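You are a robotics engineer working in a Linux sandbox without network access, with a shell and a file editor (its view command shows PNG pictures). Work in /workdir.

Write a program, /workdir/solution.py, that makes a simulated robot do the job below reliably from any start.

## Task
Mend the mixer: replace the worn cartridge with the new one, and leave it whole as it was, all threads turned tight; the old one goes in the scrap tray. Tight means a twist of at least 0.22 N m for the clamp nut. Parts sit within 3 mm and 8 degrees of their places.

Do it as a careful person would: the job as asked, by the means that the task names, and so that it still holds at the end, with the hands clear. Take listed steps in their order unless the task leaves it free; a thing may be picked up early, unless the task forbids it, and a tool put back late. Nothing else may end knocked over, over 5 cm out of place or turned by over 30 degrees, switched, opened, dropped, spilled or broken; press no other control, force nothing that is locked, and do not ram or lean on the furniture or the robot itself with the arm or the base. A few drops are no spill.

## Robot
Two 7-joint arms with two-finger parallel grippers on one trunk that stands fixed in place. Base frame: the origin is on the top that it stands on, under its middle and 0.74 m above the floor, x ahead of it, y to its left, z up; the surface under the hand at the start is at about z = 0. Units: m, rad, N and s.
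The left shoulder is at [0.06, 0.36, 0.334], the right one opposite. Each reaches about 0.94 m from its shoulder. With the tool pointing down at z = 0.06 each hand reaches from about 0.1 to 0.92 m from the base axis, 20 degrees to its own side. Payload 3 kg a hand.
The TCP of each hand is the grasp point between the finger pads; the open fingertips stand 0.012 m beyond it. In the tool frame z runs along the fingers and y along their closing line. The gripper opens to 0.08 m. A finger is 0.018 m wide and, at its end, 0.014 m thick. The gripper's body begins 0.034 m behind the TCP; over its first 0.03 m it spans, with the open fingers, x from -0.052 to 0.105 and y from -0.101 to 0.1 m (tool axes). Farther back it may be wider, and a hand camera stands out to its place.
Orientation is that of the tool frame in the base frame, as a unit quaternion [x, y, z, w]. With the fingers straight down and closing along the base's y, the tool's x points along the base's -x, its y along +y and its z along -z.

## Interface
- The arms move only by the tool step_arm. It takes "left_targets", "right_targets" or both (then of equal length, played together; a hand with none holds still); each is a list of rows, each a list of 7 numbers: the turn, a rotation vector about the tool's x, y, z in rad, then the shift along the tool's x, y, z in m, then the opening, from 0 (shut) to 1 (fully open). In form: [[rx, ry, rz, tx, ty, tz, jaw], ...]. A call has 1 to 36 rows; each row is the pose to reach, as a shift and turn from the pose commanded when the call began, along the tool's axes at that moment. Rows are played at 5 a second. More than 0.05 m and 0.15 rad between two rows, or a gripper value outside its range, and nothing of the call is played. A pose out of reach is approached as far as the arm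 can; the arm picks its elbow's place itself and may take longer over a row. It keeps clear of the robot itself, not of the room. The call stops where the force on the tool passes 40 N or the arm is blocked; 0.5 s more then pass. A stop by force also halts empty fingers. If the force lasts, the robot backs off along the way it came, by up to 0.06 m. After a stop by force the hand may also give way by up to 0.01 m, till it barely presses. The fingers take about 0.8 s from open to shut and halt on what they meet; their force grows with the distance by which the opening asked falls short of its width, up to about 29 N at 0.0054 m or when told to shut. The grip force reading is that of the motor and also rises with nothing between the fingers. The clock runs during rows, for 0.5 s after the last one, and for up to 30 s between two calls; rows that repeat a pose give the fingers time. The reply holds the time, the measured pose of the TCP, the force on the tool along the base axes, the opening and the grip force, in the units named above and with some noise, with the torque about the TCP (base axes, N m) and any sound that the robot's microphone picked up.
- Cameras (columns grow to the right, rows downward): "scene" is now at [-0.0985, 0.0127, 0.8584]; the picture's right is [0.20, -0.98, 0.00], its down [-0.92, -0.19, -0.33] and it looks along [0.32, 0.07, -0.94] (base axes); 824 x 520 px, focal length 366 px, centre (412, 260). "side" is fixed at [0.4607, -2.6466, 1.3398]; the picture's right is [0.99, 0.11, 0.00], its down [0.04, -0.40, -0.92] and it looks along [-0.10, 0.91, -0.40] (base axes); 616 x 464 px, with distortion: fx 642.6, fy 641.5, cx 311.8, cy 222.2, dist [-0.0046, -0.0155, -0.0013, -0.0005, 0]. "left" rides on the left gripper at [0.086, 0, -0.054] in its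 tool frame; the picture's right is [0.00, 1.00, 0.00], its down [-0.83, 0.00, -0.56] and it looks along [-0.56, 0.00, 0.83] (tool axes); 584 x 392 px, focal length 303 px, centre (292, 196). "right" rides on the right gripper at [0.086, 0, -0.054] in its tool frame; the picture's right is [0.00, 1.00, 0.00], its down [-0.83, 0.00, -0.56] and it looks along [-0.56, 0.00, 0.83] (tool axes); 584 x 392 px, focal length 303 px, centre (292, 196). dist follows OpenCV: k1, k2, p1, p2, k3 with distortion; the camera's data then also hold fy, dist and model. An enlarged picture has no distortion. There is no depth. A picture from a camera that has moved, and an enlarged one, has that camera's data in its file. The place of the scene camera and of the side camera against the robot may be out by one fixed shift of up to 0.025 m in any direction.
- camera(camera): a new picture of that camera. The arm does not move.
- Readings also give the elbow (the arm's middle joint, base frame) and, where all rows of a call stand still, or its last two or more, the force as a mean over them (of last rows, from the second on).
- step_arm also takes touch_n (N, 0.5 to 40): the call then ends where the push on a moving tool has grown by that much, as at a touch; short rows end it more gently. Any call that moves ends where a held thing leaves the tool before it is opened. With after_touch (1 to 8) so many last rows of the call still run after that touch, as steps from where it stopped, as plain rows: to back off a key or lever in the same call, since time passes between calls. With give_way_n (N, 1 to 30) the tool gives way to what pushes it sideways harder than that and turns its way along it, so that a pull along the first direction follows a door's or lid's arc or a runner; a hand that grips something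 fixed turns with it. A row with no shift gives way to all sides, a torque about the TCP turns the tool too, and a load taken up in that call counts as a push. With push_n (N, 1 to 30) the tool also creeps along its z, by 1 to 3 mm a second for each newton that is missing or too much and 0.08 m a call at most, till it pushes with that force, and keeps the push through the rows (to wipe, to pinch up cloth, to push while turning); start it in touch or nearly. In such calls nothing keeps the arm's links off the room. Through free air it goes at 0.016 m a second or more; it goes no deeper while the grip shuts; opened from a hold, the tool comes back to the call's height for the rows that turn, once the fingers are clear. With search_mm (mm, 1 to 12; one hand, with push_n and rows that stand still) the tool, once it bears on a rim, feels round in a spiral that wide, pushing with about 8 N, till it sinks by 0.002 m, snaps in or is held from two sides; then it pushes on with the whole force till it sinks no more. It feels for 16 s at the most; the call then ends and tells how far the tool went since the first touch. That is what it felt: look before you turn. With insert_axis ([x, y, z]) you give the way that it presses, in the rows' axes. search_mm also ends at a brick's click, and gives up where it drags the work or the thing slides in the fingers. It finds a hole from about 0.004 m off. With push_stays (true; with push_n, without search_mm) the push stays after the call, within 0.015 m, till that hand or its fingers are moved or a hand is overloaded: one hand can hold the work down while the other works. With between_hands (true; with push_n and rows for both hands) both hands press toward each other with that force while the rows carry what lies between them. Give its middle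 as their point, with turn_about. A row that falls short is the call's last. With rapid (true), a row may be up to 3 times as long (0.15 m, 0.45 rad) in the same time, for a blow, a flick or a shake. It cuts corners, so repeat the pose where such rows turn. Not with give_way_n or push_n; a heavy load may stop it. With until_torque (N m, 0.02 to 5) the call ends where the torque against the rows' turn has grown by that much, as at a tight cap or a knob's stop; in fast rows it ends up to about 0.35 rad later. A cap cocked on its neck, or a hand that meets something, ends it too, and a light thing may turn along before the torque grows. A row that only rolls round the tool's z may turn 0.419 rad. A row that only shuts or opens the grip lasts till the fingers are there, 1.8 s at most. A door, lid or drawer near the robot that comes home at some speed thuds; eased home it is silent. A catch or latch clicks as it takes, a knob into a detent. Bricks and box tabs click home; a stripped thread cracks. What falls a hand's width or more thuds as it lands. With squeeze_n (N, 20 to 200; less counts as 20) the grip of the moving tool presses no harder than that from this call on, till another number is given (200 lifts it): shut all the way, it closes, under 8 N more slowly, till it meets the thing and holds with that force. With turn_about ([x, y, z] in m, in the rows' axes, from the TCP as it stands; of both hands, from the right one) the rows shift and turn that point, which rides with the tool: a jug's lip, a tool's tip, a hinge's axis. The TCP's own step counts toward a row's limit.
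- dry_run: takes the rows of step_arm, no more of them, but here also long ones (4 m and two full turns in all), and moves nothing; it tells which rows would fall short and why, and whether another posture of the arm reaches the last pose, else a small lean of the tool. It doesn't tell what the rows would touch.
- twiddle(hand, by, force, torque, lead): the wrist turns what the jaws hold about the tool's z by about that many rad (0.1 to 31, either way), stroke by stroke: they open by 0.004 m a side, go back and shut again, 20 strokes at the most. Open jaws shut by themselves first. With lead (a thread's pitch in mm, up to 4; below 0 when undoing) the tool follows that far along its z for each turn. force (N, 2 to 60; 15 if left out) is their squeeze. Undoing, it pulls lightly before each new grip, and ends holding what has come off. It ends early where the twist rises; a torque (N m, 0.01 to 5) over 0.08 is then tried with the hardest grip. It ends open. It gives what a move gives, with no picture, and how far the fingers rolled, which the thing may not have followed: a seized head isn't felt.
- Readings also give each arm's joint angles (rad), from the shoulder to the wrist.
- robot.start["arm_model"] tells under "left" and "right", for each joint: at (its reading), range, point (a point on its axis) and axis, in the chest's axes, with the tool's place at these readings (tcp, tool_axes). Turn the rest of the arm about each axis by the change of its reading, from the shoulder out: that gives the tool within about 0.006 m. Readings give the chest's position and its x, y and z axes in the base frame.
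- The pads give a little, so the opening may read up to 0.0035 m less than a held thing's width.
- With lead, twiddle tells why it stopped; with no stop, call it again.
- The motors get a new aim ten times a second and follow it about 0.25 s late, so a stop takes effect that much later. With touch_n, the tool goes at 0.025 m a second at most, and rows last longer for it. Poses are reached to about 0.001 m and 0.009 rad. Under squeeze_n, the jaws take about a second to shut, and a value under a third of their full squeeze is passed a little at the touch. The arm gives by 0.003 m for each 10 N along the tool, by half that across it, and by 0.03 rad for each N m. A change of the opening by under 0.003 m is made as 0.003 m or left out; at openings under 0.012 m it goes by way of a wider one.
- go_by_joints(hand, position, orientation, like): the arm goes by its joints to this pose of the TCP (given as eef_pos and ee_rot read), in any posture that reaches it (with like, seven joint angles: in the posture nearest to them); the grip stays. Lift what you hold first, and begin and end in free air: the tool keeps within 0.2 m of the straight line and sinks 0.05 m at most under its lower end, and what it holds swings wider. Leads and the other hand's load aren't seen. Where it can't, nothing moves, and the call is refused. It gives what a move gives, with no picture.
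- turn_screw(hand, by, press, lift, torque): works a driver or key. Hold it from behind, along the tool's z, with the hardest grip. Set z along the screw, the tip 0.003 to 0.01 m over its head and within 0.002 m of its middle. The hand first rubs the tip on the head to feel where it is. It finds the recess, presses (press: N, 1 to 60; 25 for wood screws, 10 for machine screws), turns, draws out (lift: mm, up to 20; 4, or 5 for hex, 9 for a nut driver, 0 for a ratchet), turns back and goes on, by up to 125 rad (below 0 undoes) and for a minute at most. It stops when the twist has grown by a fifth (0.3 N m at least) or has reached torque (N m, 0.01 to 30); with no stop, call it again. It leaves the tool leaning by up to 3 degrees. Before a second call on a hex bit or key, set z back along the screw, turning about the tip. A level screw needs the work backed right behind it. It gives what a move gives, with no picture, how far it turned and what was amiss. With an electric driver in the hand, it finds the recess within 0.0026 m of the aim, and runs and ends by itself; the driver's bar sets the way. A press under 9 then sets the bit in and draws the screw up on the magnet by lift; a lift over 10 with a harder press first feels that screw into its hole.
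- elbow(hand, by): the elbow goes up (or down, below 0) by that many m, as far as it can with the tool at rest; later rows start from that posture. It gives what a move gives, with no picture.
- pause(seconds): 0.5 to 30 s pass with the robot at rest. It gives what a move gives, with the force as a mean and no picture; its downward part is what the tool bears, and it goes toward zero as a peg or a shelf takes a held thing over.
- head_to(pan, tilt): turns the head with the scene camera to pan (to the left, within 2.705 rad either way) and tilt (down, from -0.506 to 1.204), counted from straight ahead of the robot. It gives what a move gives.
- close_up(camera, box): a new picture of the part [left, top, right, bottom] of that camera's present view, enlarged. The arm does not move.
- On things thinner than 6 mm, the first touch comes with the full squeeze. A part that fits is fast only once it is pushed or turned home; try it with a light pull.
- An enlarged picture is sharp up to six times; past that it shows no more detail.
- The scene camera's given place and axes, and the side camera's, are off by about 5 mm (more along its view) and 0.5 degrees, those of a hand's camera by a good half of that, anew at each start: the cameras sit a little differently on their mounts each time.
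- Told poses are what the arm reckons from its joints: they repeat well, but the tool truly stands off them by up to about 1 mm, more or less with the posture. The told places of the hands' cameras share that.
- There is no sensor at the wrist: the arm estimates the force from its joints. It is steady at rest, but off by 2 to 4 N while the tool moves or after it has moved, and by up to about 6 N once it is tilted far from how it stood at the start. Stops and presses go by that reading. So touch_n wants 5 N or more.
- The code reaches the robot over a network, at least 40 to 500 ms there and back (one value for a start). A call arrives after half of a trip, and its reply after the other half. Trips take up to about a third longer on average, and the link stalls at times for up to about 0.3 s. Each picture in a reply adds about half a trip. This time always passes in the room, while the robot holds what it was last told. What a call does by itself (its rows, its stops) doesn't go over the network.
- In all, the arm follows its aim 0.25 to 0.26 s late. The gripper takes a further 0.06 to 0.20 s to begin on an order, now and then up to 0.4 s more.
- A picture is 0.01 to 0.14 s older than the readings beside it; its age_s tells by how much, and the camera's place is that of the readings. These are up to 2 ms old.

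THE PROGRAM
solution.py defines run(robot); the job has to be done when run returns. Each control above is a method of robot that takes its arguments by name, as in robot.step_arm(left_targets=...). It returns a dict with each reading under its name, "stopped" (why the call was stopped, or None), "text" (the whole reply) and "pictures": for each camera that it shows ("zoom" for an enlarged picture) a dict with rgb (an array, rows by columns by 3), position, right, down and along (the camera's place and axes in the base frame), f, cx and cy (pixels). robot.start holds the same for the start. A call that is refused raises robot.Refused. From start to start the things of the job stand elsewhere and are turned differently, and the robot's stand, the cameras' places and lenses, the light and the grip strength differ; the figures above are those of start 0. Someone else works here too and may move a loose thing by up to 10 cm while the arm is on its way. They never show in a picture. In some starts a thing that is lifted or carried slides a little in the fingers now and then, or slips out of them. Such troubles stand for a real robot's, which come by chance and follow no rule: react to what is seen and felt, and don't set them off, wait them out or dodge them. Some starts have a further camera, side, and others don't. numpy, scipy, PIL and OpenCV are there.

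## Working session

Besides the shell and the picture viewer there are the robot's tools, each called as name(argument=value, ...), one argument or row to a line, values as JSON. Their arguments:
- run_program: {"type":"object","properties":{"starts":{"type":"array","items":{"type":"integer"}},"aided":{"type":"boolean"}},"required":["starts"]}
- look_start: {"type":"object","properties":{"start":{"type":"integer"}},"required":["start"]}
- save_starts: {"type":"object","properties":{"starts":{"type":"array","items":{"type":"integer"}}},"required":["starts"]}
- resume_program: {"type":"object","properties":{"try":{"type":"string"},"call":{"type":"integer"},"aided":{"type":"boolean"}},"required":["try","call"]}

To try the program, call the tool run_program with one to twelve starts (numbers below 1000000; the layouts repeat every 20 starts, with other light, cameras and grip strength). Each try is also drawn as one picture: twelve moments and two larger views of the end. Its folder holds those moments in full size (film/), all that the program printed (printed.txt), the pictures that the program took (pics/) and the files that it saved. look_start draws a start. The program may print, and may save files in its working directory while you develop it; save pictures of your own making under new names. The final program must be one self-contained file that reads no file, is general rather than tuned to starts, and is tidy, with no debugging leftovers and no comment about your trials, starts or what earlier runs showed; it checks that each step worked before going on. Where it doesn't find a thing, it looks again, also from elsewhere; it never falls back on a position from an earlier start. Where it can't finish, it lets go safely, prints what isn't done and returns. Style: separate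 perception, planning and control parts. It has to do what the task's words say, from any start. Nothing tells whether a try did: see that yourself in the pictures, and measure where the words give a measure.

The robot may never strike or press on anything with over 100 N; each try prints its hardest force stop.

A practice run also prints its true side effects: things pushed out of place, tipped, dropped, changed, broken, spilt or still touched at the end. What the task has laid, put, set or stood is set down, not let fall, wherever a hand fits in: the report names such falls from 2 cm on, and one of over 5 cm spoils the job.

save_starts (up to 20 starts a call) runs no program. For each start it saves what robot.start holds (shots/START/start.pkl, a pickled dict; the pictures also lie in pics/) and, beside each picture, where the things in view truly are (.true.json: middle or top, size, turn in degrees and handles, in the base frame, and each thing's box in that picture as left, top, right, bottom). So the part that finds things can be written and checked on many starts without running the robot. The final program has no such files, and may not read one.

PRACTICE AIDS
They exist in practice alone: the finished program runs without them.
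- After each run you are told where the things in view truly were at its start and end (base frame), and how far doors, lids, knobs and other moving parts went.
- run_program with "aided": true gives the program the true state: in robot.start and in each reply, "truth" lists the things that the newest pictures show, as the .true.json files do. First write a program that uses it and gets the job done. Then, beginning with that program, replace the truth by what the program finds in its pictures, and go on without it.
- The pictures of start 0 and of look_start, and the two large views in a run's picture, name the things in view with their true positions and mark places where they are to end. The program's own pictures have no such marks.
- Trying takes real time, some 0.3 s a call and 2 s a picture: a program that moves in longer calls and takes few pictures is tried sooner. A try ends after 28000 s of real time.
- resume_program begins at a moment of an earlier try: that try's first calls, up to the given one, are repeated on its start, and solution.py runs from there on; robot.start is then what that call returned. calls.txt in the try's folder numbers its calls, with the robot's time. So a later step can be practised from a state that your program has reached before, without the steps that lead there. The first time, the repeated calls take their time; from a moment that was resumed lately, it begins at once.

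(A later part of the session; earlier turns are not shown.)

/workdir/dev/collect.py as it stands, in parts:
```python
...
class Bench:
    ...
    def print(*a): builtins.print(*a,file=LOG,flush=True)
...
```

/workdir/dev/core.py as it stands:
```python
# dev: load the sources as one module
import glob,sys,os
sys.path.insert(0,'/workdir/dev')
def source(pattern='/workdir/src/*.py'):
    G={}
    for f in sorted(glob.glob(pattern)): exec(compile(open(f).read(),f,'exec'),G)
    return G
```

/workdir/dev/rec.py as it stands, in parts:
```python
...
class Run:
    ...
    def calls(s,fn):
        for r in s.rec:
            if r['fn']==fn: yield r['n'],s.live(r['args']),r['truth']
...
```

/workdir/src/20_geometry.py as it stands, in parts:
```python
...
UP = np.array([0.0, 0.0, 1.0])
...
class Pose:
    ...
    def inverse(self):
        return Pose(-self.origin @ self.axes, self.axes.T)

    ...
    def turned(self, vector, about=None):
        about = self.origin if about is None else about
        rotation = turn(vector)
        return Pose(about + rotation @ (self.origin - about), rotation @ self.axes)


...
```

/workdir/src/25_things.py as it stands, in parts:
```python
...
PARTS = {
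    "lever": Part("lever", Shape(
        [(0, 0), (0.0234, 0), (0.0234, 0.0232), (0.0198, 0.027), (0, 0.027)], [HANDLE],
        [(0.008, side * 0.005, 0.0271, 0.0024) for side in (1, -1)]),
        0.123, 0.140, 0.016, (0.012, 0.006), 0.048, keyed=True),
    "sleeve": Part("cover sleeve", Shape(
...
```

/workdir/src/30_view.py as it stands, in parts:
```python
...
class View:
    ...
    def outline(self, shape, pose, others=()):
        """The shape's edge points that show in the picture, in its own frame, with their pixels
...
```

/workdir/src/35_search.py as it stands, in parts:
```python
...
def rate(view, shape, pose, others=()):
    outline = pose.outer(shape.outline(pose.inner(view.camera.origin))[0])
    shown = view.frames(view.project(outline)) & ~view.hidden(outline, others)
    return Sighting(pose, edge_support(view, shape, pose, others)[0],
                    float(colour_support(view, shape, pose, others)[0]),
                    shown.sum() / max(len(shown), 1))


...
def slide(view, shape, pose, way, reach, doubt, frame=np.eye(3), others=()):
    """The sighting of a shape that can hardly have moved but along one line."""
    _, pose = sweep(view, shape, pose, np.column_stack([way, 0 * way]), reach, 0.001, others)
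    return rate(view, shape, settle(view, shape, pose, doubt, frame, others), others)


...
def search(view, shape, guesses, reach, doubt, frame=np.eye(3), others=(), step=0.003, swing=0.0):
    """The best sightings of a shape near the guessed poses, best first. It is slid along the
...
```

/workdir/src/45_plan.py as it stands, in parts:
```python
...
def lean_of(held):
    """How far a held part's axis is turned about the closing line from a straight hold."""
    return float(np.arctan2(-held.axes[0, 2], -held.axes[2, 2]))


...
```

```bash
cd /workdir/dev; cat t_hand.py | head -40; cat draw.py | head -40; cat > t_tmp.py <<'E'
from rec import *
import cv2
r=Run('039_start81'); ims=[]
for n,a,truth in r.calls('find_in_hand'):
    if n in(409,412,415,449):
        view,name,tool,held,screens=a
        shape, frame, expected = PARTS[name].shape, tool.axes[:, [2, 0, 1]], tool @ held
        fall = tool.axes[:, 1] * tool.axes[2, 1] - UP
        best = slide(view, shape, expected, fall, 0.014, [0.002, 0.0002, 0.0003, 0.006, 0.002, 0.002], frame, screens)
        print(n,'slide',best.merit,best.edges,best.colour,best.shown,(tool.inverse()@best.pose).origin*1000,'unmoved',rate(view,shape,expected,screens).merit)
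        for swings in ((0.0,), np.linspace(-0.6, 0.6, 13)):
            guesses = [expected.turned(swing * tool.axes[:, 1], tool.origin) for swing in swings]
            free = search(view, shape, guesses, 0.014, [0.004, 0.002, 0.0004, 0.08, 0.006, 0.04], frame, screens, 0.002)[0]
            h=tool.inverse()@free.pose
            print('    free',free.merit,h.origin*1000,np.degrees(lean_of(h)))
        im=view.rgb.copy()
        for p in view.outline(shape,best.pose,screens)[1]: cv2.circle(im,tuple(int(x) for x in p.round()),1,(255,0,0),-1)
        ims.append(im)
Image.fromarray(np.vstack([np.hstack(ims[:2]),np.hstack(ims[2:])])).save('/tmp/o.png')
E
python3 t_tmp.py
```

```text
from rec import *
import collections
S=collections.defaultdict(list)
M={}
_b=G['best_of']
def b(s,l): M['m']=s[0].merit; M['s']=s[0]; return _b(s,l)
G['best_of']=b
for d in sorted(glob.glob('/workdir/runs/'+sys.argv[1])):
  r=Run(os.path.basename(d)); seen=collections.Counter()
  if 'start13' in d: continue
  for n,a,truth in r.calls('find_in_hand'):
    v,name,tool,held,scr=a; seen[name]+=1
    if seen[name]>5 or (len(sys.argv)>2 and name not in sys.argv[2:]): continue
    t=true_pose(name,truth)
    if t is None or truth[name]['at']<n-1: continue
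    h=G['find_in_hand'](v,name,tool,held,scr)
    est=tool@(h or held)
    S[name].append((M['m'],h is not None,(est.origin-t.origin)@tool.axes*1000,((tool@held).origin-t.origin)@tool.axes*1000,os.path.basename(d)[4:],n,np.degrees(est.tilt)-truth[name]['tilt'],np.degrees(wrap(est.heading-t.heading))))
for k in sorted(S):
    m=np.array([x[0] for x in S[k]]); e=np.array([x[2] for x in S[k]]); e0=np.array([x[3] for x in S[k]])
    print(k,len(m),'unseen',sum(not x[1] for x in S[k]),'merit',np.percentile(m,[0,10,50,100])*100,'err mean',e.mean(0),'sd',e.std(0),'max',np.abs(e).max(0),'| prior sd',e0.std(0))
    for x in sorted(S[k],key=lambda x:-np.linalg.norm(x[2]))[:4]: print('      ',x[4],x[5],'m%.2f'%x[0],x[1],x[2],'prior',x[3],'dtilt %.1f dh %.1f'%x[6:8])
import numpy as np, cv2
def overlay(view,items,others=(),zoom=2,col=(0,255,0),img=None):
    im=cv2.resize(view.rgb,None,fx=zoom,fy=zoom,interpolation=cv2.INTER_CUBIC) if img is None else img
    for shape,pose in items:
        _,px,n=view.outline(shape,pose,others)
        for p in px: cv2.circle(im,tuple(np.round(((p+.5)*zoom-.5)*8).astype(int)),8,col,-1,cv2.LINE_AA,3)
    return im
409 slide 0.2940985266555712 0.2940985266555712 0.8821260333061218 1.0 [ 0.3  0.2 29.3] unmoved 0.06569171548049522
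    free 0.3085078308211721 [ 0.1  0.3 29.4] -0.10036459312935438
    free 0.22451581627619535 [-10.2   0.3  23.4] 22.79383799012345
412 slide 0.29213109731952075 0.29213109731952075 0.9641534686088563 1.0 [ 0.3  0.2 29.6] unmoved 0.08803029176721
    free 0.25479858898083035 [-1.1 -0.1 30.3] -0.5790121286543047
    free 0.2744923723532493 [-8.8  0.1 22.7] 23.009350535847492
415 slide 0.2986850224507424 0.2986850224507424 0.9754964709281921 1.0 [ 0.3  0.  29.6] unmoved 0.07957568317447522
    free 0.28555180161056193 [-0.1  0.  29.8] -0.022434632267334824
    free 0.28555180161056193 [-0.1  0.  29.8] -0.022434632267334824
449 slide 0.46563387165928943 0.46563387165928943 1.0 0.896 [ 0.7  0.1 15.4] unmoved 0.39044768638989996
    free 0.472652424333576 [ 0.1  0.2 15.9] 0.48019309773108404
    free 0.472652424333576 [ 0.1  0.2 15.9] 0.48019309773108404
```

View /tmp/o.png

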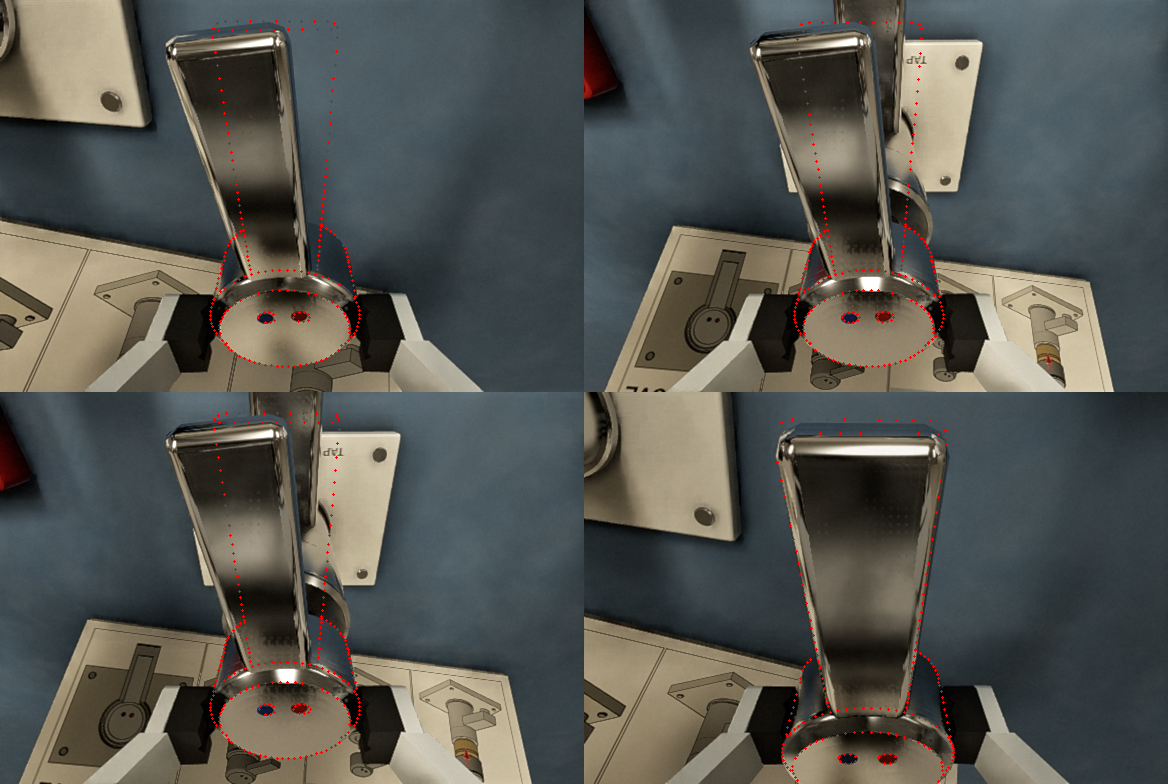

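```bash
cd /workdir; W=150 ./lg 039_start87 | grep -v 'examine\|find_in_hand\|twiddle' | awk '/> scrap/{p=1} p' | head -150
```

```text
 153 332.0 > scrap
 153 332.0 > survey
 157 338.6 = find_tray m0.62(0.63,0.77,1.00) [ 156.9 -240.3 0. ] true None
 160 348.5 = go right [182.1 0.8 117. ] twist,pitch,roll [31. -0. 0.] q 1.06 -0.27 0.20
 168 361.0 = check_hold old [-0.5 -0. 50.8] lean 0.1 o 0.0229 at[182. 0.8 114.4] tilt 0
 168 361.0 > put_on_bench
 170 364.0 = go right [279.5 -80.3 50.9] twist,pitch,roll [37. -0. -0.] q 0.80 -0.13 0.11
 171 364.0 = is_bare True
 172 364.0 = check_hold old [-0.5 0.1 50.3] lean 0.1 o 0.0229 at[280.2 -80.3 80.6] tilt 0
 174 370.9 . step_arm {'touch_n': 7.0} TOUCH [279.5 -79.6 49.5] [-1.4, -0.2, 3.0] q 0.82 0.19 0.06
 177 374.1 = find_again old m0.58(0.58,1.00,1.00) at[280.2 -79.6 -0.2] tilt 0
 177 374.1 > survey
 181 380.9 = find_tray m0.61(0.62,0.76,1.00) [ 156.9 -240.4 0. ] true None
 181 380.9 > pick_up old
 184 392.7 = go left [280. -79.7 48.8] twist,pitch,roll [-6. 0. 0.] q 0.66 0.21 0.43
 186 395.4 > unwind
 188 398.8 . go_by_joints [183. 1.3 330.4] [0.2, 0.1, 1.4] q 1.21 -0.52 0.03
 190 401.0 = go left [182.1 0.8 210. ] twist,pitch,roll [ 4. -0. 0.] q 1.17 -0.31 0.08
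 193 405.1 = go left [182.1 0.8 210. ] twist,pitch,roll [-86. -0. -0.] q 1.41 -0.31 -0.18
 197 412.5 = go left [182.1 0.8 210. ] twist,pitch,roll [94. -0. -0.] q 0.96 -0.32 0.30
 198 412.5 = calibrate [-0.4 -1. 1. ] [ 0.4 -3. 1.5] mixer [182.1 0.8 0. ] -179.7 at[182.1 0.8 88. ] tilt 0
 200 417.9 = go left [280. -79.7 48.8] twist,pitch,roll [-6. 0. 0.] q 0.95 0.20 0.15
 201 417.9 = find_again old m0.65(0.65,0.98,1.00) at[279.8 -80.4 -0.3] tilt 0
 209 430.7 = check_hold old [-0.1 -0.2 48.8] lean 0.1 o 0.0229 at[280. -80.3 79.7] tilt 0
 209 430.7 > put_in_tray
 209 430.7 !! go no hand gets there
 209 430.7 > recover
 213 439.4 = check_hold old [-0.1 -0.4 49. ] lean 0.1 o 0.0229 at[279.7 -80.8 94.7] tilt 0
 213 439.4 > put_on_bench
 215 441.5 = go left [280.3 -79.7 49. ] twist,pitch,roll [-12. -0. -0.] q 0.97 0.19 0.13
 216 441.5 = is_bare True
 217 441.5 = check_hold old [-0.2 -0.4 48.8] lean 0.1 o 0.0229 at[280.1 -79.6 80.3] tilt 0
 219 448.4 . step_arm {'touch_n': 7.0} TOUCH [280.3 -80.1 48.3] [0.4, 0.4, 2.0] q 0.99 0.41 0.1
 222 451.7 = find_again old m0.66(0.66,0.97,1.00) at[279.9 -80.7 -0. ] tilt 0
 222 451.7 > scrap
 222 451.7 > survey
 226 460.2 = find_tray m0.61(0.62,0.76,1.00) [ 157. -240.4 0. ] true None
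 226 460.2 > pick_up old
 229 472.2 = go left [279.9 -80.6 49. ] twist,pitch,roll [-2. -0. 0.] q 0.88 0.20 0.22
 230 472.2 = find_again old m0.66(0.66,0.98,1.00) at[280. -80.2 -0.1] tilt 0
 237 483.9 . step_arm stopped in row 4 (left hand): the held thing left the tool; the commanded pose is now the measured one [279.9 -79.7 100.9] [0.0,
 237 483.9 !! pick_up a part slipped out of the left hand
 237 483.9 > recover
 240 488.9 > scrap
 246 502.6 = go right [279.8 -79.6 240. ] twist,pitch,roll [29. -0. -0.] q 0.82 -0.45 0.09
 247 502.6 = find_anywhere old m0.50 [275. -82. -0.] t0 | m0.26 [184. 4. 88.] t31 TRUE None None
 247 502.6 > inspect old [274.2 -83. 35.2]
 249 508.1 = go right [274.2 -83. 130.2] twist,pitch,roll [52. -0. 0.] q 0.72 -0.15 0.21
 250 508.1 = inspect m0.62 at[275.2 -81.2 -0.2] tilt 0
 250 508.1 > survey
 254 516.2 = find_tray m0.62(0.62,0.76,1.00) [ 157. -240.2 0. ] true None
 254 516.2 > pick_up old
 257 528.3 = go left [274.8 -81.2 48.8] twist,pitch,roll [-7. -0. 0.] q 0.93 0.20 0.18
 258 528.3 = find_again old m0.65(0.65,0.96,1.00) at[275. -82. -0.2] tilt 0
 266 541.2 = check_hold old [ 0.4 0.2 48.6] lean 0.2 o 0.0229 at[274. -81.7 80. ] tilt 0
 266 541.2 > put_in_tray
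 266 541.2 !! go no hand gets there
 266 541.2 > recover
 270 549.9 = check_hold old [ 0.4 -0.1 48.7] lean 0.2 o 0.0229 at[273.7 -82.2 94.8] tilt 0
 270 549.9 > put_on_bench
 272 551.6 = go left [280.4 -80.1 48.9] twist,pitch,roll [-12. -0. 0.] q 0.87 0.20 0.23
 273 551.6 = is_bare True
 274 551.6 = check_hold old [ 0.3 -0.2 49.1] lean 0.2 o 0.0229 at[280. -79.6 79.8] tilt 1
 276 558.2 . step_arm {'touch_n': 7.0} TOUCH [280.6 -80.3 48.7] [0.5, 0.1, 1.6] q 0.91 0.41 0.16
 279 561.6 = find_again old m0.66(0.66,0.97,1.00) at[279.9 -79.8 -0.1] tilt 0
 279 561.6 > scrap
 279 561.6 > survey
 283 570.0 = find_tray m0.61(0.62,0.76,1.00) [ 156.9 -240.4 0. ] true None
 283 570.0 > pick_up old
 286 582.0 = go left [279.9 -79.7 48.9] twist,pitch,roll [-10. -0. -0.] q 0.85 0.20 0.24
 287 582.0 = find_again old m0.65(0.65,0.96,1.00) at[279.9 -79.9 -0.1] tilt 0
 295 594.8 = check_hold old [ 0.5 -0.1 49.7] lean 0.4 o 0.0229 at[278.8 -80.1 79.2] tilt 0
 295 594.8 > put_in_tray
 295 594.8 !! go no hand gets there
 295 594.8 > recover
 299 603.6 = check_hold old [ 0.5 -0.2 49.6] lean 0.4 o 0.0229 at[279.2 -80.3 93.7] tilt 0
 299 603.6 > put_on_bench
 301 605.3 = go left [280.3 -80. 49.6] twist,pitch,roll [-12. -0. 0.] q 0.83 0.20 0.27
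 302 605.3 = is_bare True
 303 605.3 = check_hold old [ 0.4 -0.3 49.4] lean 0.4 o 0.0229 at[280. -78.6 80.4] tilt 0
 305 612.2 . step_arm {'touch_n': 7.0} TOUCH [280.9 -80.3 49.4] [0.4, 0.4, 2.0] q 0.88 0.41 0.19
 308 615.6 = find_again old m0.66(0.66,0.96,1.00) at[280.3 -80.3 -0.1] tilt 0
 308 615.6 > scrap
 308 615.6 > survey
 312 624.1 = find_tray m0.61(0.61,0.77,1.00) [ 157.2 -240.2 -0. ] true None
 312 624.1 > pick_up old
 315 635.9 = go left [280.3 -80.1 48.9] twist,pitch,roll [-2. -0. -0.] q 0.74 0.21 0.35
 316 635.9 = find_again old m0.65(0.65,0.96,1.00) at[280.5 -80.2 -0.1] tilt 0
 324 648.9 = check_hold old [ 0.3 -0.3 49.6] lean 0.2 o 0.0229 at[279.7 -79.9 79.3] tilt 0
 324 648.9 > put_in_tray
 324 648.9 !! go no hand gets there
 324 648.9 > recover
 328 657.6 = check_hold old [ 0.3 -0. 50. ] lean 0.2 o 0.0229 at[279.9 -79.7 94.3] tilt 0
 328 657.6 > put_on_bench
 330 659.6 = go left [280.2 -80. 50.1] twist,pitch,roll [-12. -0. 0.] q 0.76 0.20 0.33
 331 659.6 = is_bare True
 332 659.6 = check_hold old [ 0.2 -0.1 49.5] lean 0.2 o 0.0229 at[280.3 -79.9 80.6] tilt 1
 334 666.5 . step_arm {'touch_n': 7.0} TOUCH [280. -81. 49.4] [0.3, -0.2, 1.7] q 0.83 0.42 0.24
 337 669.6 = find_again old m0.66(0.66,0.97,1.00) at[279.3 -80.8 -0. ] tilt 0
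 337 669.6 > scrap
 337 669.6 > survey
 341 678.1 = find_tray m0.61(0.62,0.76,1.00) [ 156.9 -240.4 0. ] true None
 341 678.1 > pick_up old
 344 690.1 = go left [279.2 -80.7 49. ] twist,pitch,roll [-2. -0. 0.] q 0.68 0.21 0.41
 345 690.1 = find_again old m0.66(0.66,0.96,1.00) at[279.4 -80.8 0.1] tilt 0
 353 702.9 = check_hold old [-0.9 -0.2 49.5] lean -0.2 o 0.0229 at[279. -81.1 80.1] tilt 0
 353 702.9 > put_in_tray
 355 707.7 = go left [ 161.6 -216.4 55.1] twist,pitch,roll [-40. -8. -0.] q 0.75 0.43 0.61
 356 707.7 = find_tray m0.45(0.45,0.86,0.87) [ 159.2 -240. -0. ] true None
 357 707.7 = check_hold old [-1.1 -0.4 49.1] lean -0.2 o 0.0229 at[ 163.2 -214.3 85.4] tilt 8
 359 714.9 . step_arm {'touch_n': 7.0} TOUCH [ 161.6 -217.4 54.5] [-1.0, 1.3, 2.9] q 0.89 0.62 0.46
 362 719.7 > inspect old [ 158.1 -219.3 41. ]
 364 721.9 = go left [ 173.4 -182.4 220.2] twist,pitch,roll [-34. -0. 0.] q 0.68 0.21 0.70
 365 721.9 = inspect m0.65 at[ 158.5 -221.5 4. ] tilt 0
 365 721.9 > fit new
 365 721.9 > pick_up new
 365 721.9 > inspect new [218.4 183.6 35.3]
 371 741.9 = go right [218.4 183.6 130.2] twist,pitch,roll [-16. -0. 0.] q 1.19 0.36 0.10
 372 741.9 = turn_to_tab lead 4.6 at[217.2 181.3 0.1] tilt 0
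 374 747.1 = go right [216.3 182.4 130.3] twist,pitch,roll [74. -0. 0.] q 1.45 0.35 -0.16
 375 747.1 = turn_to_tab lead 6.1 at[217.1 181.8 -0.2] tilt 0
 375 747.1 = inspect m0.63 at[217.2 181.5 -0.2] tilt 0
 377 751.1 = go right [217.1 181.4 48.8] twist,pitch,roll [89. -0. 0.] q 1.48 0.36 -0.19
 378 751.1 = find_again new m0.57(0.57,0.95,1.00) at[217.2 181.8 -0.2] tilt 0
 386 764.7 = check_hold new [ 0.6 0.1 49.5] lean -0.3 o 0.0229 at[217.1 181.8 79.8] tilt 0
 386 764.7 > insert new
 388 768.2 = go right [182.8 1.2 164.5] twist,pitch,roll [31. 0. 0.] q 1.45 -0.18 -0.22
 389 768.2 = check_hold new [ 0.5 0.2 49.3] lean -0.3 o 0.0229 at[182.3 0.8 114.5] tilt 0
 393 772.5 . step_arm {'touch_n': 7.0} TOUCH [182.9 0.6 146. ] [0.4, -0.5, 0.4] q 1.45 -0.12 -0.22
 394 772.5 = check_hold new [ 0.5 0.3 49.2] lean -0.3 o 0.0229 at[182. 0.5 96.8] tilt 0
 395 780.0 . step_arm {'push_n': 9.0, 'search_mm': 4} stopped in row 5 (right hand): it sank and bears again, or is held from two sides; the commanded
 396 781.2 . step_arm {'touch_n': 7.0} TOUCH [182.5 0.2 116.9] [-0.2, 0.2, 2.8] q 1.44 -0.02 -0.2
 399 784.5 = measure_on_mixer new m0.53 at[182. 0.7 66.8] tilt 0
 399 784.5 > fit ring
 399 784.5 > pick_up ring
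 401 788.5 > unwind
 403 793.0 . go_by_joints [ 338.6 -121.9 329.8] [-1.0, -0.2, 2.9] q 0.7 -0.56 0.01
 405 795.8 = go right [ 339.4 -121. 14.3] twist,pitch,roll [-1. 0. -0.] q 0.67 0.04 0.04
 406 795.8 = find_again ring m0.50(0.50,1.00,1.00) at[ 339.5 -121. -0.3] tilt 0
 414 809.3 = check_hold ring [-1.8 0.4 15.5] lean 0.0 o 0.0368 at[ 340.1 -120.3 78.2] tilt 1
 414 809.3 > insert ring
 416 813.1 = go right [181.2 -0.8 169. ] twist,pitch,roll [21. -0. -0.] q 0.87 -0.21 0.41
 416 813.1 > unwind
 418 816.7 . go_by_joints [181. -0.3 330.1] [-0.8, 0.0, 1.1] q 1.25 -0.52 -0.01
 420 819.7 = go right [181.2 -0.8 169. ] twist,pitch,roll [21. -0. -0.] q 1.15 -0.20 0.11
 421 819.7 = check_hold ring [-1.8 0.5 15.2] lean 0.0 o 0.0368 at[182. 0.6 154. ] tilt 0
 425 827.0 . step_arm {'touch_n': 7.0} TOUCH [180.7 -0.7 113.7] [0.7, -0.1, 1.5] q 1.13 -0.01 0.12
 428 830.3 = measure_on_mixer ring m0.26 at[182.1 0.8 97.4] tilt 0
 428 830.3 > fit nut
 428 830.3 > pick_up nut
```

```bash
cd /workdir/dev; cat t_tray.py; cat worlds.py | head -30; cd ..; W=150 ./lg 039_start91 | grep -v 'examine\|find_in_hand\|twiddle\|dry' | grep -B7 -A3 '!!' | head -150
```

```text
from worlds import *
for s in range(20):
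    W=world_of(s); W.fitted=['old']; held=Pose(PARTS["old"].grip * UP, tool_axes(0.0)); out=[]
    for side in ('right','left'):
        m=next(plan_puts(W,side,'old',held,tray_spots(W),rest_move(side).tool),None)
        out.append(None if m is None else f"{side[0]} d{stance_of(side,m.tool)[0]:.3f} tw,p{np.degrees(stance_of(side,m.tool)[3:5]).round()} c{crowding_of(W.obstacles('old'),m):.2f}")
    print(s,W.tray.origin[:2],*out,tray_takers(W))
from core import source
import numpy as np, json, glob, time, itertools
G=source('/workdir/src/[1234]*.py'); globals().update(G)
np.set_printoptions(suppress=True,precision=3,linewidth=170)
def world_of(s):
    T={t['name']:t for t in json.load(open(glob.glob(f'/workdir/shots/{s}/pics/*scene.true.json')[0]))['things']}
    t=T['scrap tray']; L=T['mixer leaflet']; h=np.radians(L['yaw']+90); n=T['new cartridge']
    W=World(mixer=Pose.level([*T['cover sleeve']['centre'][:2],0],np.pi),tray=Pose.level([*t.get('top',t.get('centre'))[:2],0],np.radians(t['yaw'])),
      leaflet=Pose.level(np.array([*L['centre'][:2],0])-.0965*unit(h),h),fitted=['old',*STACK])
    W.loose['new']=Pose.level([*n['centre'][:2],0],np.radians(n['yaw']-90))
    X,Y=np.meshgrid(MAP_X,MAP_Y,indexing='ij'); W.bare=np.minimum(.6-X,.55-abs(Y))
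    return W
 221 500.8 = turn_to_tab lead 5.1 at[288.7 262.2 -0. ] tilt 0
 223 506.4 = go right [290.2 262.5 130.2] twist,pitch,roll [-43. -0. 0.] q 0.88 0.64 0.38
 224 506.4 = turn_to_tab lead 17.4 at[288.7 262.2 -0.2] tilt 0
 224 506.4 = inspect m0.66 at[288.7 262.2 -0.2] tilt 0
 226 511.9 = go right [288.7 262.2 48.8] twist,pitch,roll [-100. -0. 0.] q 0.72 0.69 0.57
 227 511.9 = find_again new m0.59(0.59,0.91,1.00) at[289. 262. -0.3] tilt 0
 234 525.6 . step_arm stopped in row 8 (right hand): the held thing left the tool; the commanded pose is now the measured one [288.3 261.2 128.2] [0.2
 234 525.6 !! pick_up a part slipped out of the right hand
 234 525.6 > recover
 237 531.0 > fit new
 237 531.0 > pick_up new
--
 362 817.8 > fit sleeve
 362 817.8 > pick_up sleeve
 364 822.5 = go right [119.9 159.7 17.9] twist,pitch,roll [-9. 0. 0.] q 0.79 0.42 0.62
 365 822.5 = find_again sleeve m0.48(0.48,1.00,1.00) at[119.9 159.4 0. ] tilt 0
 373 836.7 = check_hold sleeve [-0.4 0.1 18.5] lean 0.2 o 0.0544 at[119.6 159.7 79. ] tilt 0
 373 836.7 > insert sleeve
 375 839.3 . step_arm stopped in row 7 (right hand): the held thing left the tool; the commanded pose is now the measured one heard: thud [214.3 131.8
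 375 839.3 !! go a part slipped out of the right hand
 375 839.3 > recover
 377 842.4 > fit sleeve
 377 842.4 > pick_up sleeve
--
 384 861.8 > survey
 388 870.9 = find_tray m0.56(0.56,0.79,1.00) [ 238. -117.2 0. ] true None
 389 870.9 = find_anywhere sleeve m0.69 [528. -44. 27.] t89 | m0.49 [ 90. 114. 32.] t179 | m0.19 [84. 11. 27.] t90 TRUE None None
 389 870.9 > inspect sleeve [530.7 -27.9 27. ]
 392 887.5 = go right [430.7 -27.9 171. ] twist,pitch,roll [42. -0. 0.] q 0.19 0.13 0.53
 396 896.2 = go right [ 516.5 -124.8 182. ] twist,pitch,roll [-63. -0. 0.] q 0.08 0.14 0.39
 397 896.2 = inspect m0.42 at[513.3 -42.2 26.4] tilt 86
 397 896.2 !! go no hand gets there
 397 896.2 > make_room sleeve
 397 896.2 > draw_out sleeve
 397 896.2 !! go no hand gets there
 397 896.2 !! make_room no hand gets at the cover sleeve
 397 896.2 > recover
 398 904.5 > fit sleeve
 398 904.5 > pick_up sleeve
--
 433 988.8 = go right [110.9 113.8 151.1] twist,pitch,roll [-96. -0. 0.] q 0.82 0.13 0.63
 434 988.8 = inspect m0.55 at[ 91.5 113.8 32.5] tilt 179
 436 994.8 > unwind
 438 1001.3 . go_by_joints [126.3 97.8 329.9] [-0.2, -0.8, 0.1] q 1.44 -0.25 -0.01
 440 1006.5 = go right [ 91.4 113.7 24.5] twist,pitch,roll [-70. -28. 1.] q 1.79 0.27 -0.43
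 441 1006.5 = find_again sleeve m0.32(0.55,0.38,1.00) at[ 91.2 114.1 32.1] tilt 180
 442 1009.7 . step_arm {'touch_n': 14.0} TOUCH [108.2 106.2 57.3] [0.1, -2.5, 0.9] q 1.77 0.39 -0.36
 442 1009.7 !! pick_up the right hand met something on its way in
 442 1009.7 > recover
 444 1012.9 > fit sleeve
 444 1012.9 > pick_up sleeve
--
 452 1027.8 > unwind
 454 1034.2 . go_by_joints [116.1 2.9 330.7] [0.2, -0.9, -0.2] q 1.4 -0.56 0.01
 457 1040.8 = go right [115.9 3.7 110.2] twist,pitch,roll [-99. -0. 0.] q 1.78 -0.03 -0.37
 458 1040.8 = inspect m0.62 at[140.6 20.1 0.4] tilt 1
 460 1046.6 = go right [ 91.4 113.9 24.4] twist,pitch,roll [-98. -28. 1.] q 1.65 0.36 -0.33
 461 1046.6 = find_again sleeve m0.29(0.51,0.38,0.96) at[ 90.7 114.1 32. ] tilt 179
 462 1049.5 . step_arm {'touch_n': 14.0} TOUCH [114.7 116.4 68.2] [0.5, -1.3, -0.3] q 1.68 0.41 -0.31
 462 1049.5 !! pick_up the right hand met something on its way in
 462 1049.5 > recover
 464 1052.7 > fit sleeve
 464 1052.7 > pick_up sleeve
--
 543 1210.7 = go right [294.6 188.5 191.4] twist,pitch,roll [22. -0. 0.] q 1.06 0.32 0.12
 544 1210.7 = inspect m0.57 at[216.7 266.4 32.3] tilt 180
 547 1219.2 = go right [218.5 266. 27.8] twist,pitch,roll [-91. -28. 0.] q 0.64 0.77 0.60
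 548 1219.2 = find_again sleeve m0.37(0.55,0.48,1.00) at[216.1 267.1 31.8] tilt 180
 556 1233.6 = check_hold sleeve [-3.9 0. -2.4] lean -151.9 o 0.0539 at[253.5 259.5 103.9] tilt 180
 556 1233.6 > put_on_bench
 558 1238.9 . step_arm stopped in row 9 (right hand): the held thing left the tool; the commanded pose is now the measured one heard: thud [282.9 231.
 558 1238.9 !! go a part slipped out of the right hand
 558 1238.9 > recover
 560 1241.9 > fit sleeve
 560 1241.9 > pick_up sleeve
--
 590 1295.0 > unwind
 592 1299.7 . go_by_joints [141.3 20.2 330.9] [1.3, -1.3, 0.8] q 1.37 -0.49 -0.01
 594 1303.7 = go right [140.8 20. 16.4] twist,pitch,roll [32. -0. 1.] q 1.19 0.07 0.16
 595 1303.7 = find_again lever m0.61(0.61,0.99,0.99) at[140.4 20.6 -0.1] tilt 1
 603 1318.2 = check_hold lever [ 0.3 0.1 16.8] lean -0.5 o 0.0473 at[139.6 19.5 80. ] tilt 1
 603 1318.2 > insert lever
 605 1320.0 . step_arm stopped in row 3 (right hand): the held thing left the tool; the commanded pose is now the measured one [139.9 18.9 178.8] [1.3
 605 1320.0 !! go a part slipped out of the right hand
 605 1320.0 > recover
 607 1323.0 > fit lever
 607 1323.0 > pick_up lever
```

```bash
cd /workdir; W=170 ./lg 039_start91 | grep -v 'find_in_hand\|twiddle\|dry' | awk '$1>=375 && $1<=590' | cut -c1-150
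```

```text
 375 839.3 . step_arm stopped in row 7 (right hand): the held thing left the tool; the commanded pose is now the measured one heard: thud [214.3 131.8
 375 839.3 !! go a part slipped out of the right hand
 375 839.3 > recover
 377 842.4 > fit sleeve
 377 842.4 > pick_up sleeve
 379 846.9 = go right [214.2 131.8 240. ] twist,pitch,roll [73. -0. 0.] q 0.56 0.03 0.71
 380 846.9 = find_anywhere sleeve m0.24 [ 604. -205. 27.] t90 | m0.22 [614. 487. 27.] t90 | m0.20 [284. 100. 92.] t41 TRUE None None
 380 846.9 > inspect sleeve [ 618.7 -198.3 27. ]
 383 861.8 = go right [ 618.7 -198.3 111. ] twist,pitch,roll [16. -0. 0.] q 0.10 0.44 0.18
 384 861.8 = examine sleeve 1 m0.00 at[ 624.8 -198.2 27.3] tilt 90
 384 861.8 = inspect m0.00 at[ 624.8 -198.2 27.3] tilt 90
 384 861.8 > survey
 388 870.9 = find_tray m0.56(0.56,0.79,1.00) [ 238. -117.2 0. ] true None
 389 870.9 = find_anywhere sleeve m0.69 [528. -44. 27.] t89 | m0.49 [ 90. 114. 32.] t179 | m0.19 [84. 11. 27.] t90 TRUE None None
 389 870.9 > inspect sleeve [530.7 -27.9 27. ]
 392 887.5 = go right [430.7 -27.9 171. ] twist,pitch,roll [42. -0. 0.] q 0.19 0.13 0.53
 393 887.5 = examine sleeve 1 m0.31 at[513.5 -40.5 26.9] tilt 90
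 396 896.2 = go right [ 516.5 -124.8 182. ] twist,pitch,roll [-63. -0. 0.] q 0.08 0.14 0.39
 397 896.2 = examine sleeve 2 m0.42 at[513.3 -42.2 26.4] tilt 86
 397 896.2 = inspect m0.42 at[513.3 -42.2 26.4] tilt 86
 397 896.2 !! go no hand gets there
 397 896.2 > make_room sleeve
 397 896.2 > draw_out sleeve
 397 896.2 !! go no hand gets there
 397 896.2 !! make_room no hand gets at the cover sleeve
 397 896.2 > recover
 398 904.5 > fit sleeve
 398 904.5 > pick_up sleeve
 398 904.5 > inspect sleeve [516. -26.5 27.7]
 400 907.1 = go right [ 477.7 -118.9 171. ] twist,pitch,roll [-38. -0. 0.] q 0.13 0.08 0.39
 401 907.1 = examine sleeve 1 m0.13 at[536.3 -26. 35.5] tilt 109
 401 907.1 = inspect m0.13 at[536.3 -26. 35.5] tilt 109
 403 913.3 = go right [497.5 -34.2 280. ] twist,pitch,roll [14. -0. -0.] q 0.18 0.06 0.47
 404 913.3 = find_anywhere sleeve m0.30 [718. 43. 27.] t90 | m0.28 [537. -45. 27.] t90 | m0.07 [ 758. -112. 32.] t180 TRUE None None
 404 913.3 > inspect sleeve [721.1 27.5 27. ]
 406 922.0 = go right [721.1 -22.5 141. ] twist,pitch,roll [27. -0. 0.] q 0.26 0.85 0.30
 407 922.0 = examine sleeve 1 m0.04 at[759.2 52.8 27. ] tilt 90
 407 922.0 = inspect m0.04 at[759.2 52.8 27. ] tilt 90
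 407 922.0 > inspect sleeve [540.7 -28.9 27. ]
 410 931.3 = go right [ 540.7 -128.9 171. ] twist,pitch,roll [-64. -0. 0.] q -0.12 0.23 0.57
 411 931.3 = examine sleeve 1 m0.36 at[580.4 -37.1 27.7] tilt 92
 414 940.3 > unwind
 416 944.3 . go_by_joints [364.7 -35.1 329.7] [0.0, -0.6, -0.2] q 0.8 -0.3 0.02
 418 947.6 = go right [364.7 -34.5 242. ] twist,pitch,roll [47. -0. 0.] q 0.67 -0.18 0.15
 419 947.6 = examine sleeve 2 m0.25 at[582.6 2.2 28.1] tilt 94
 421 953.5 = go right [440.3 127.7 242. ] twist,pitch,roll [97. -0. 0.] q 0.74 0.31 0.18
 422 953.5 = examine sleeve 3 m0.15 at[581.8 2.3 28.1] tilt 94
 422 953.5 = inspect m0.15 at[581.8 2.3 28.1] tilt 94
 422 953.5 > survey
 426 964.1 = find_tray m0.57(0.57,0.80,1.00) [ 238. -117.2 0. ] true None
 427 964.1 = find_anywhere sleeve m0.68 [528. -44. 27.] t89 | m0.49 [ 90. 114. 32.] t179 | m0.20 [85. 13. 27.] t90 TRUE None None
 427 964.1 > inspect sleeve [ 90.3 114.2 16. ]
 430 983.1 = go right [ 90.3 114.2 111. ] twist,pitch,roll [-4. -0. 0.] q 1.04 0.23 0.44
 431 983.1 = examine sleeve 1 m0.55 at[ 90.9 113.8 32.1] tilt 180
 433 988.8 = go right [110.9 113.8 151.1] twist,pitch,roll [-96. -0. 0.] q 0.82 0.13 0.63
 434 988.8 = examine sleeve 2 m0.55 at[ 91.9 113.9 32.5] tilt 179
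 434 988.8 = inspect m0.55 at[ 91.5 113.8 32.5] tilt 179
 436 994.8 > unwind
 438 1001.3 . go_by_joints [126.3 97.8 329.9] [-0.2, -0.8, 0.1] q 1.44 -0.25 -0.01
 440 1006.5 = go right [ 91.4 113.7 24.5] twist,pitch,roll [-70. -28. 1.] q 1.79 0.27 -0.43
 441 1006.5 = find_again sleeve m0.32(0.55,0.38,1.00) at[ 91.2 114.1 32.1] tilt 180
 442 1009.7 . step_arm {'touch_n': 14.0} TOUCH [108.2 106.2 57.3] [0.1, -2.5, 0.9] q 1.77 0.39 -0.36
 442 1009.7 !! pick_up the right hand met something on its way in
 442 1009.7 > recover
 444 1012.9 > fit sleeve
 444 1012.9 > pick_up sleeve
 444 1012.9 > inspect sleeve [ 91.3 113.7 16.5]
 446 1018.5 = go right [ 91.3 113.7 111. ] twist,pitch,roll [-4. -0. 0.] q 1.06 0.22 0.41
 447 1018.5 = examine sleeve 1 m0.53 at[ 90.9 114.1 32.2] tilt 180
 449 1023.9 = go right [110.8 114.1 151.2] twist,pitch,roll [-96. -0. 0.] q 0.85 0.13 0.60
 450 1023.9 = examine sleeve 2 m0.54 at[ 91.9 114. 32.4] tilt 179
 450 1023.9 = inspect m0.54 at[ 91.4 114. 32.4] tilt 179
 450 1023.9 > inspect lever [115.9 3.7 14.9]
 452 1027.8 > unwind
 454 1034.2 . go_by_joints [116.1 2.9 330.7] [0.2, -0.9, -0.2] q 1.4 -0.56 0.01
 457 1040.8 = go right [115.9 3.7 110.2] twist,pitch,roll [-99. -0. 0.] q 1.78 -0.03 -0.37
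 458 1040.8 = examine lever 1 m0.62 at[140.6 20.1 0.4] tilt 1
 458 1040.8 = inspect m0.62 at[140.6 20.1 0.4] tilt 1
 460 1046.6 = go right [ 91.4 113.9 24.4] twist,pitch,roll [-98. -28. 1.] q 1.65 0.36 -0.33
 461 1046.6 = find_again sleeve m0.29(0.51,0.38,0.96) at[ 90.7 114.1 32. ] tilt 179
 462 1049.5 . step_arm {'touch_n': 14.0} TOUCH [114.7 116.4 68.2] [0.5, -1.3, -0.3] q 1.68 0.41 -0.31
 462 1049.5 !! pick_up the right hand met something on its way in
 462 1049.5 > recover
 464 1052.7 > fit sleeve
 464 1052.7 > pick_up sleeve
 464 1052.7 > inspect sleeve [ 91.3 113.9 16.4]
 466 1059.0 = go right [ 91.3 113.9 111. ] twist,pitch,roll [-4. -0. 0.] q 1.05 0.22 0.43
 467 1059.0 = examine sleeve 1 m0.55 at[ 90.8 113.7 32.2] tilt 180
 469 1064.6 = go right [110.8 113.7 151.2] twist,pitch,roll [-96. -0. 0.] q 0.83 0.13 0.62
 470 1064.6 = examine sleeve 2 m0.51 at[ 91.5 113.9 32.2] tilt 180
 470 1064.6 = inspect m0.51 at[ 91.2 113.8 32.2] tilt 180
 470 1064.6 > inspect lever [116.3 3. 15.5]
 472 1068.5 > unwind
 474 1074.9 . go_by_joints [116.9 2.8 330.5] [1.7, -0.4, -0.1] q 1.4 -0.56 0.01
 477 1081.4 = go right [116.3 3. 110.2] twist,pitch,roll [-99. -0. 0.] q 1.78 -0.03 -0.38
 478 1081.4 = examine lever 1 m0.60 at[140.8 20.2 0.4] tilt 1
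 478 1081.4 = inspect m0.60 at[140.8 20.2 0.4] tilt 1
 481 1093.1 = go right [ 91.1 113.8 16.2] twist,pitch,roll [74. -0. -0.] q 1.05 0.27 0.42
 482 1093.1 = find_again sleeve m0.63(0.63,1.00,1.00) at[ 90.7 114.5 31.9] tilt 180
 490 1107.5 = check_hold sleeve [ 0.3 -0.1 -15.5] lean 179.9 o 0.0546 at[ 90.2 113.9 111.5] tilt 180
 490 1107.5 > put_on_bench
 492 1111.4 = go right [280.3 260. 16.6] twist,pitch,roll [85. -0. 0.] q 0.94 0.67 0.32
 493 1111.4 = is_bare True
 494 1111.4 = check_hold sleeve [ -1.5 0.1 -16.6] lean 174.7 o 0.0546 at[282.7 259.5 114.3] tilt 174
 496 1119.2 . step_arm {'touch_n': 7.0} TOUCH [281.1 259.9 15.6] [1.3, -1.5, 1.3] q 0.96 0.84 0.29
 499 1124.7 > pick_up sleeve
 499 1124.7 > inspect sleeve [284. 259.2 16.3]
 501 1127.3 = go right [284. 259.2 111. ] twist,pitch,roll [48. -0. -0.] q 0.82 0.68 0.45
 502 1127.3 = examine sleeve 1 m0.60 at[280.8 259.5 32.4] tilt 180
 504 1132.6 = go right [280.7 259.5 111.4] twist,pitch,roll [-42. -0. 0.] q 0.60 0.78 0.72
 505 1132.6 = examine sleeve 2 m0.57 at[280.9 259.2 32.1] tilt 180
 505 1132.6 = inspect m0.57 at[280.8 259.4 32.1] tilt 180
 507 1137.5 > unwind
 509 1144.1 . go_by_joints [293.4 192.5 330.2] [1.3, -1.5, 0.0] q 1.15 0.16 0.02
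 512 1150.2 = go right [280.9 259.3 24.1] twist,pitch,roll [-80. -28. 0.] q 0.93 0.66 0.17
 513 1150.2 = find_again sleeve m0.28(0.54,0.33,1.00) at[281.1 259. 31.9] tilt 180
 521 1164.4 = check_hold sleeve [-7.8 -0. 7.2] lean -128.0 o 0.055 at[305.7 246.4 94. ] tilt 156
 521 1164.4 > put_on_bench
 524 1173.2 = go right [253.4 256.3 38.4] twist,pitch,roll [88. 36. -0.] q 1.35 0.75 -0.37
 525 1173.2 = is_bare True
 526 1173.2 = check_hold sleeve [-4.5 -0.1 -5.5] lean -151.3 o 0.055 at[306.2 241.8 105.3] tilt 115
 528 1180.7 . step_arm {'touch_n': 7.0} TOUCH [256. 255.9 35.2] [-0.7, -1.5, -0.6] q 1.39 0.86 -0.31
 531 1185.9 > pick_up sleeve
 531 1185.9 > inspect sleeve [248.7 258. 30.1]
 533 1189.5 = go right [248.7 258. 111. ] twist,pitch,roll [73. -0. 0.] q 1.29 0.58 -0.02
 534 1189.5 = examine sleeve 1 m0.16 at[226.8 252.4 40.1] tilt 160
 534 1189.5 = inspect m0.16 at[226.8 252.4 40.1] tilt 160
 537 1199.0 = go right [248.7 258. 240. ] twist,pitch,roll [-62. -0. 0.] q 0.94 0.41 0.38
 538 1199.0 = find_anywhere sleeve m0.53 [217. 266. 32.] t180 | m0.13 [173. 605. 27.] t90 | m0.11 [-89. 231. 27.] t90 TRUE None None
 538 1199.0 > inspect sleeve [217.2 265.9 16.1]
 540 1205.2 = go right [231.4 251.8 151. ] twist,pitch,roll [-61. -0. 0.] q 0.99 0.51 0.33
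 541 1205.2 = examine sleeve 1 m0.58 at[216.8 266.4 32.4] tilt 180
 543 1210.7 = go right [294.6 188.5 191.4] twist,pitch,roll [22. -0. 0.] q 1.06 0.32 0.12
 544 1210.7 = examine sleeve 2 m0.57 at[216.6 266.4 32.3] tilt 180
 544 1210.7 = inspect m0.57 at[216.7 266.4 32.3] tilt 180
 547 1219.2 = go right [218.5 266. 27.8] twist,pitch,roll [-91. -28. 0.] q 0.64 0.77 0.60
 548 1219.2 = find_again sleeve m0.37(0.55,0.48,1.00) at[216.1 267.1 31.8] tilt 180
 556 1233.6 = check_hold sleeve [-3.9 0. -2.4] lean -151.9 o 0.0539 at[253.5 259.5 103.9] tilt 180
 556 1233.6 > put_on_bench
 558 1238.9 . step_arm stopped in row 9 (right hand): the held thing left the tool; the commanded pose is now the measured one heard: thud [282.9 231.
 558 1238.9 !! go a part slipped out of the right hand
 558 1238.9 > recover
 560 1241.9 > fit sleeve
 560 1241.9 > pick_up sleeve
 562 1245.4 = go right [282.8 231.9 240. ] twist,pitch,roll [-21. -0. 0.] q 0.84 0.37 0.40
 563 1245.4 = find_anywhere sleeve m0.57 [269. 247. -0.] t1 | m0.22 [618. 618. 27.] t90 | m0.10 [487. 707. -0.] t0 TRUE None None
 563 1245.4 > inspect sleeve [268.4 246.7 16. ]
 565 1253.9 = go right [268.4 246.7 111. ] twist,pitch,roll [-64. -0. 0.] q 0.83 0.63 0.45
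 566 1253.9 = examine sleeve 1 m0.60 at[269.7 247. 0.5] tilt 1
 566 1253.9 = inspect m0.60 at[269.7 247. 0.5] tilt 1
 568 1257.9 = go right [269.5 247.1 18.5] twist,pitch,roll [-29. 0. -0.] q 0.94 0.63 0.33
 569 1257.9 = find_again sleeve m0.50(0.50,1.00,1.00) at[268.9 247. 0.3] tilt 0
 577 1272.2 = check_hold sleeve [ 0.3 0.2 19.1] lean 0.3 o 0.0541 at[267.7 247.1 79.6] tilt 0
 577 1272.2 > insert sleeve
 579 1275.9 = go right [281.7 99.6 172.6] twist,pitch,roll [-26. -0. 0.] q 0.75 0.15 0.37
 580 1275.9 = check_hold sleeve [ 0.3 0.2 19.1] lean 0.3 o 0.0541 at[280.6 100.2 153. ] tilt 0
 584 1284.8 . step_arm {'touch_n': 7.0} TOUCH [282.2 99.3 107.6] [-0.4, -1.8, 0.1] q 0.78 0.3 0.32
 585 1286.5 . step_arm {'push_n': 17} heard: snap [281.8 99.1 106.3] [-0.1, -4.0, 16.0] q 0.78 0.3 0.32
 588 1290.5 = measure_on_mixer sleeve m0.54 at[281.4 99.3 87.3] tilt 0
 588 1290.5 > fit lever
 588 1290.5 > pick_up lever
 590 1295.0 > unwind
```

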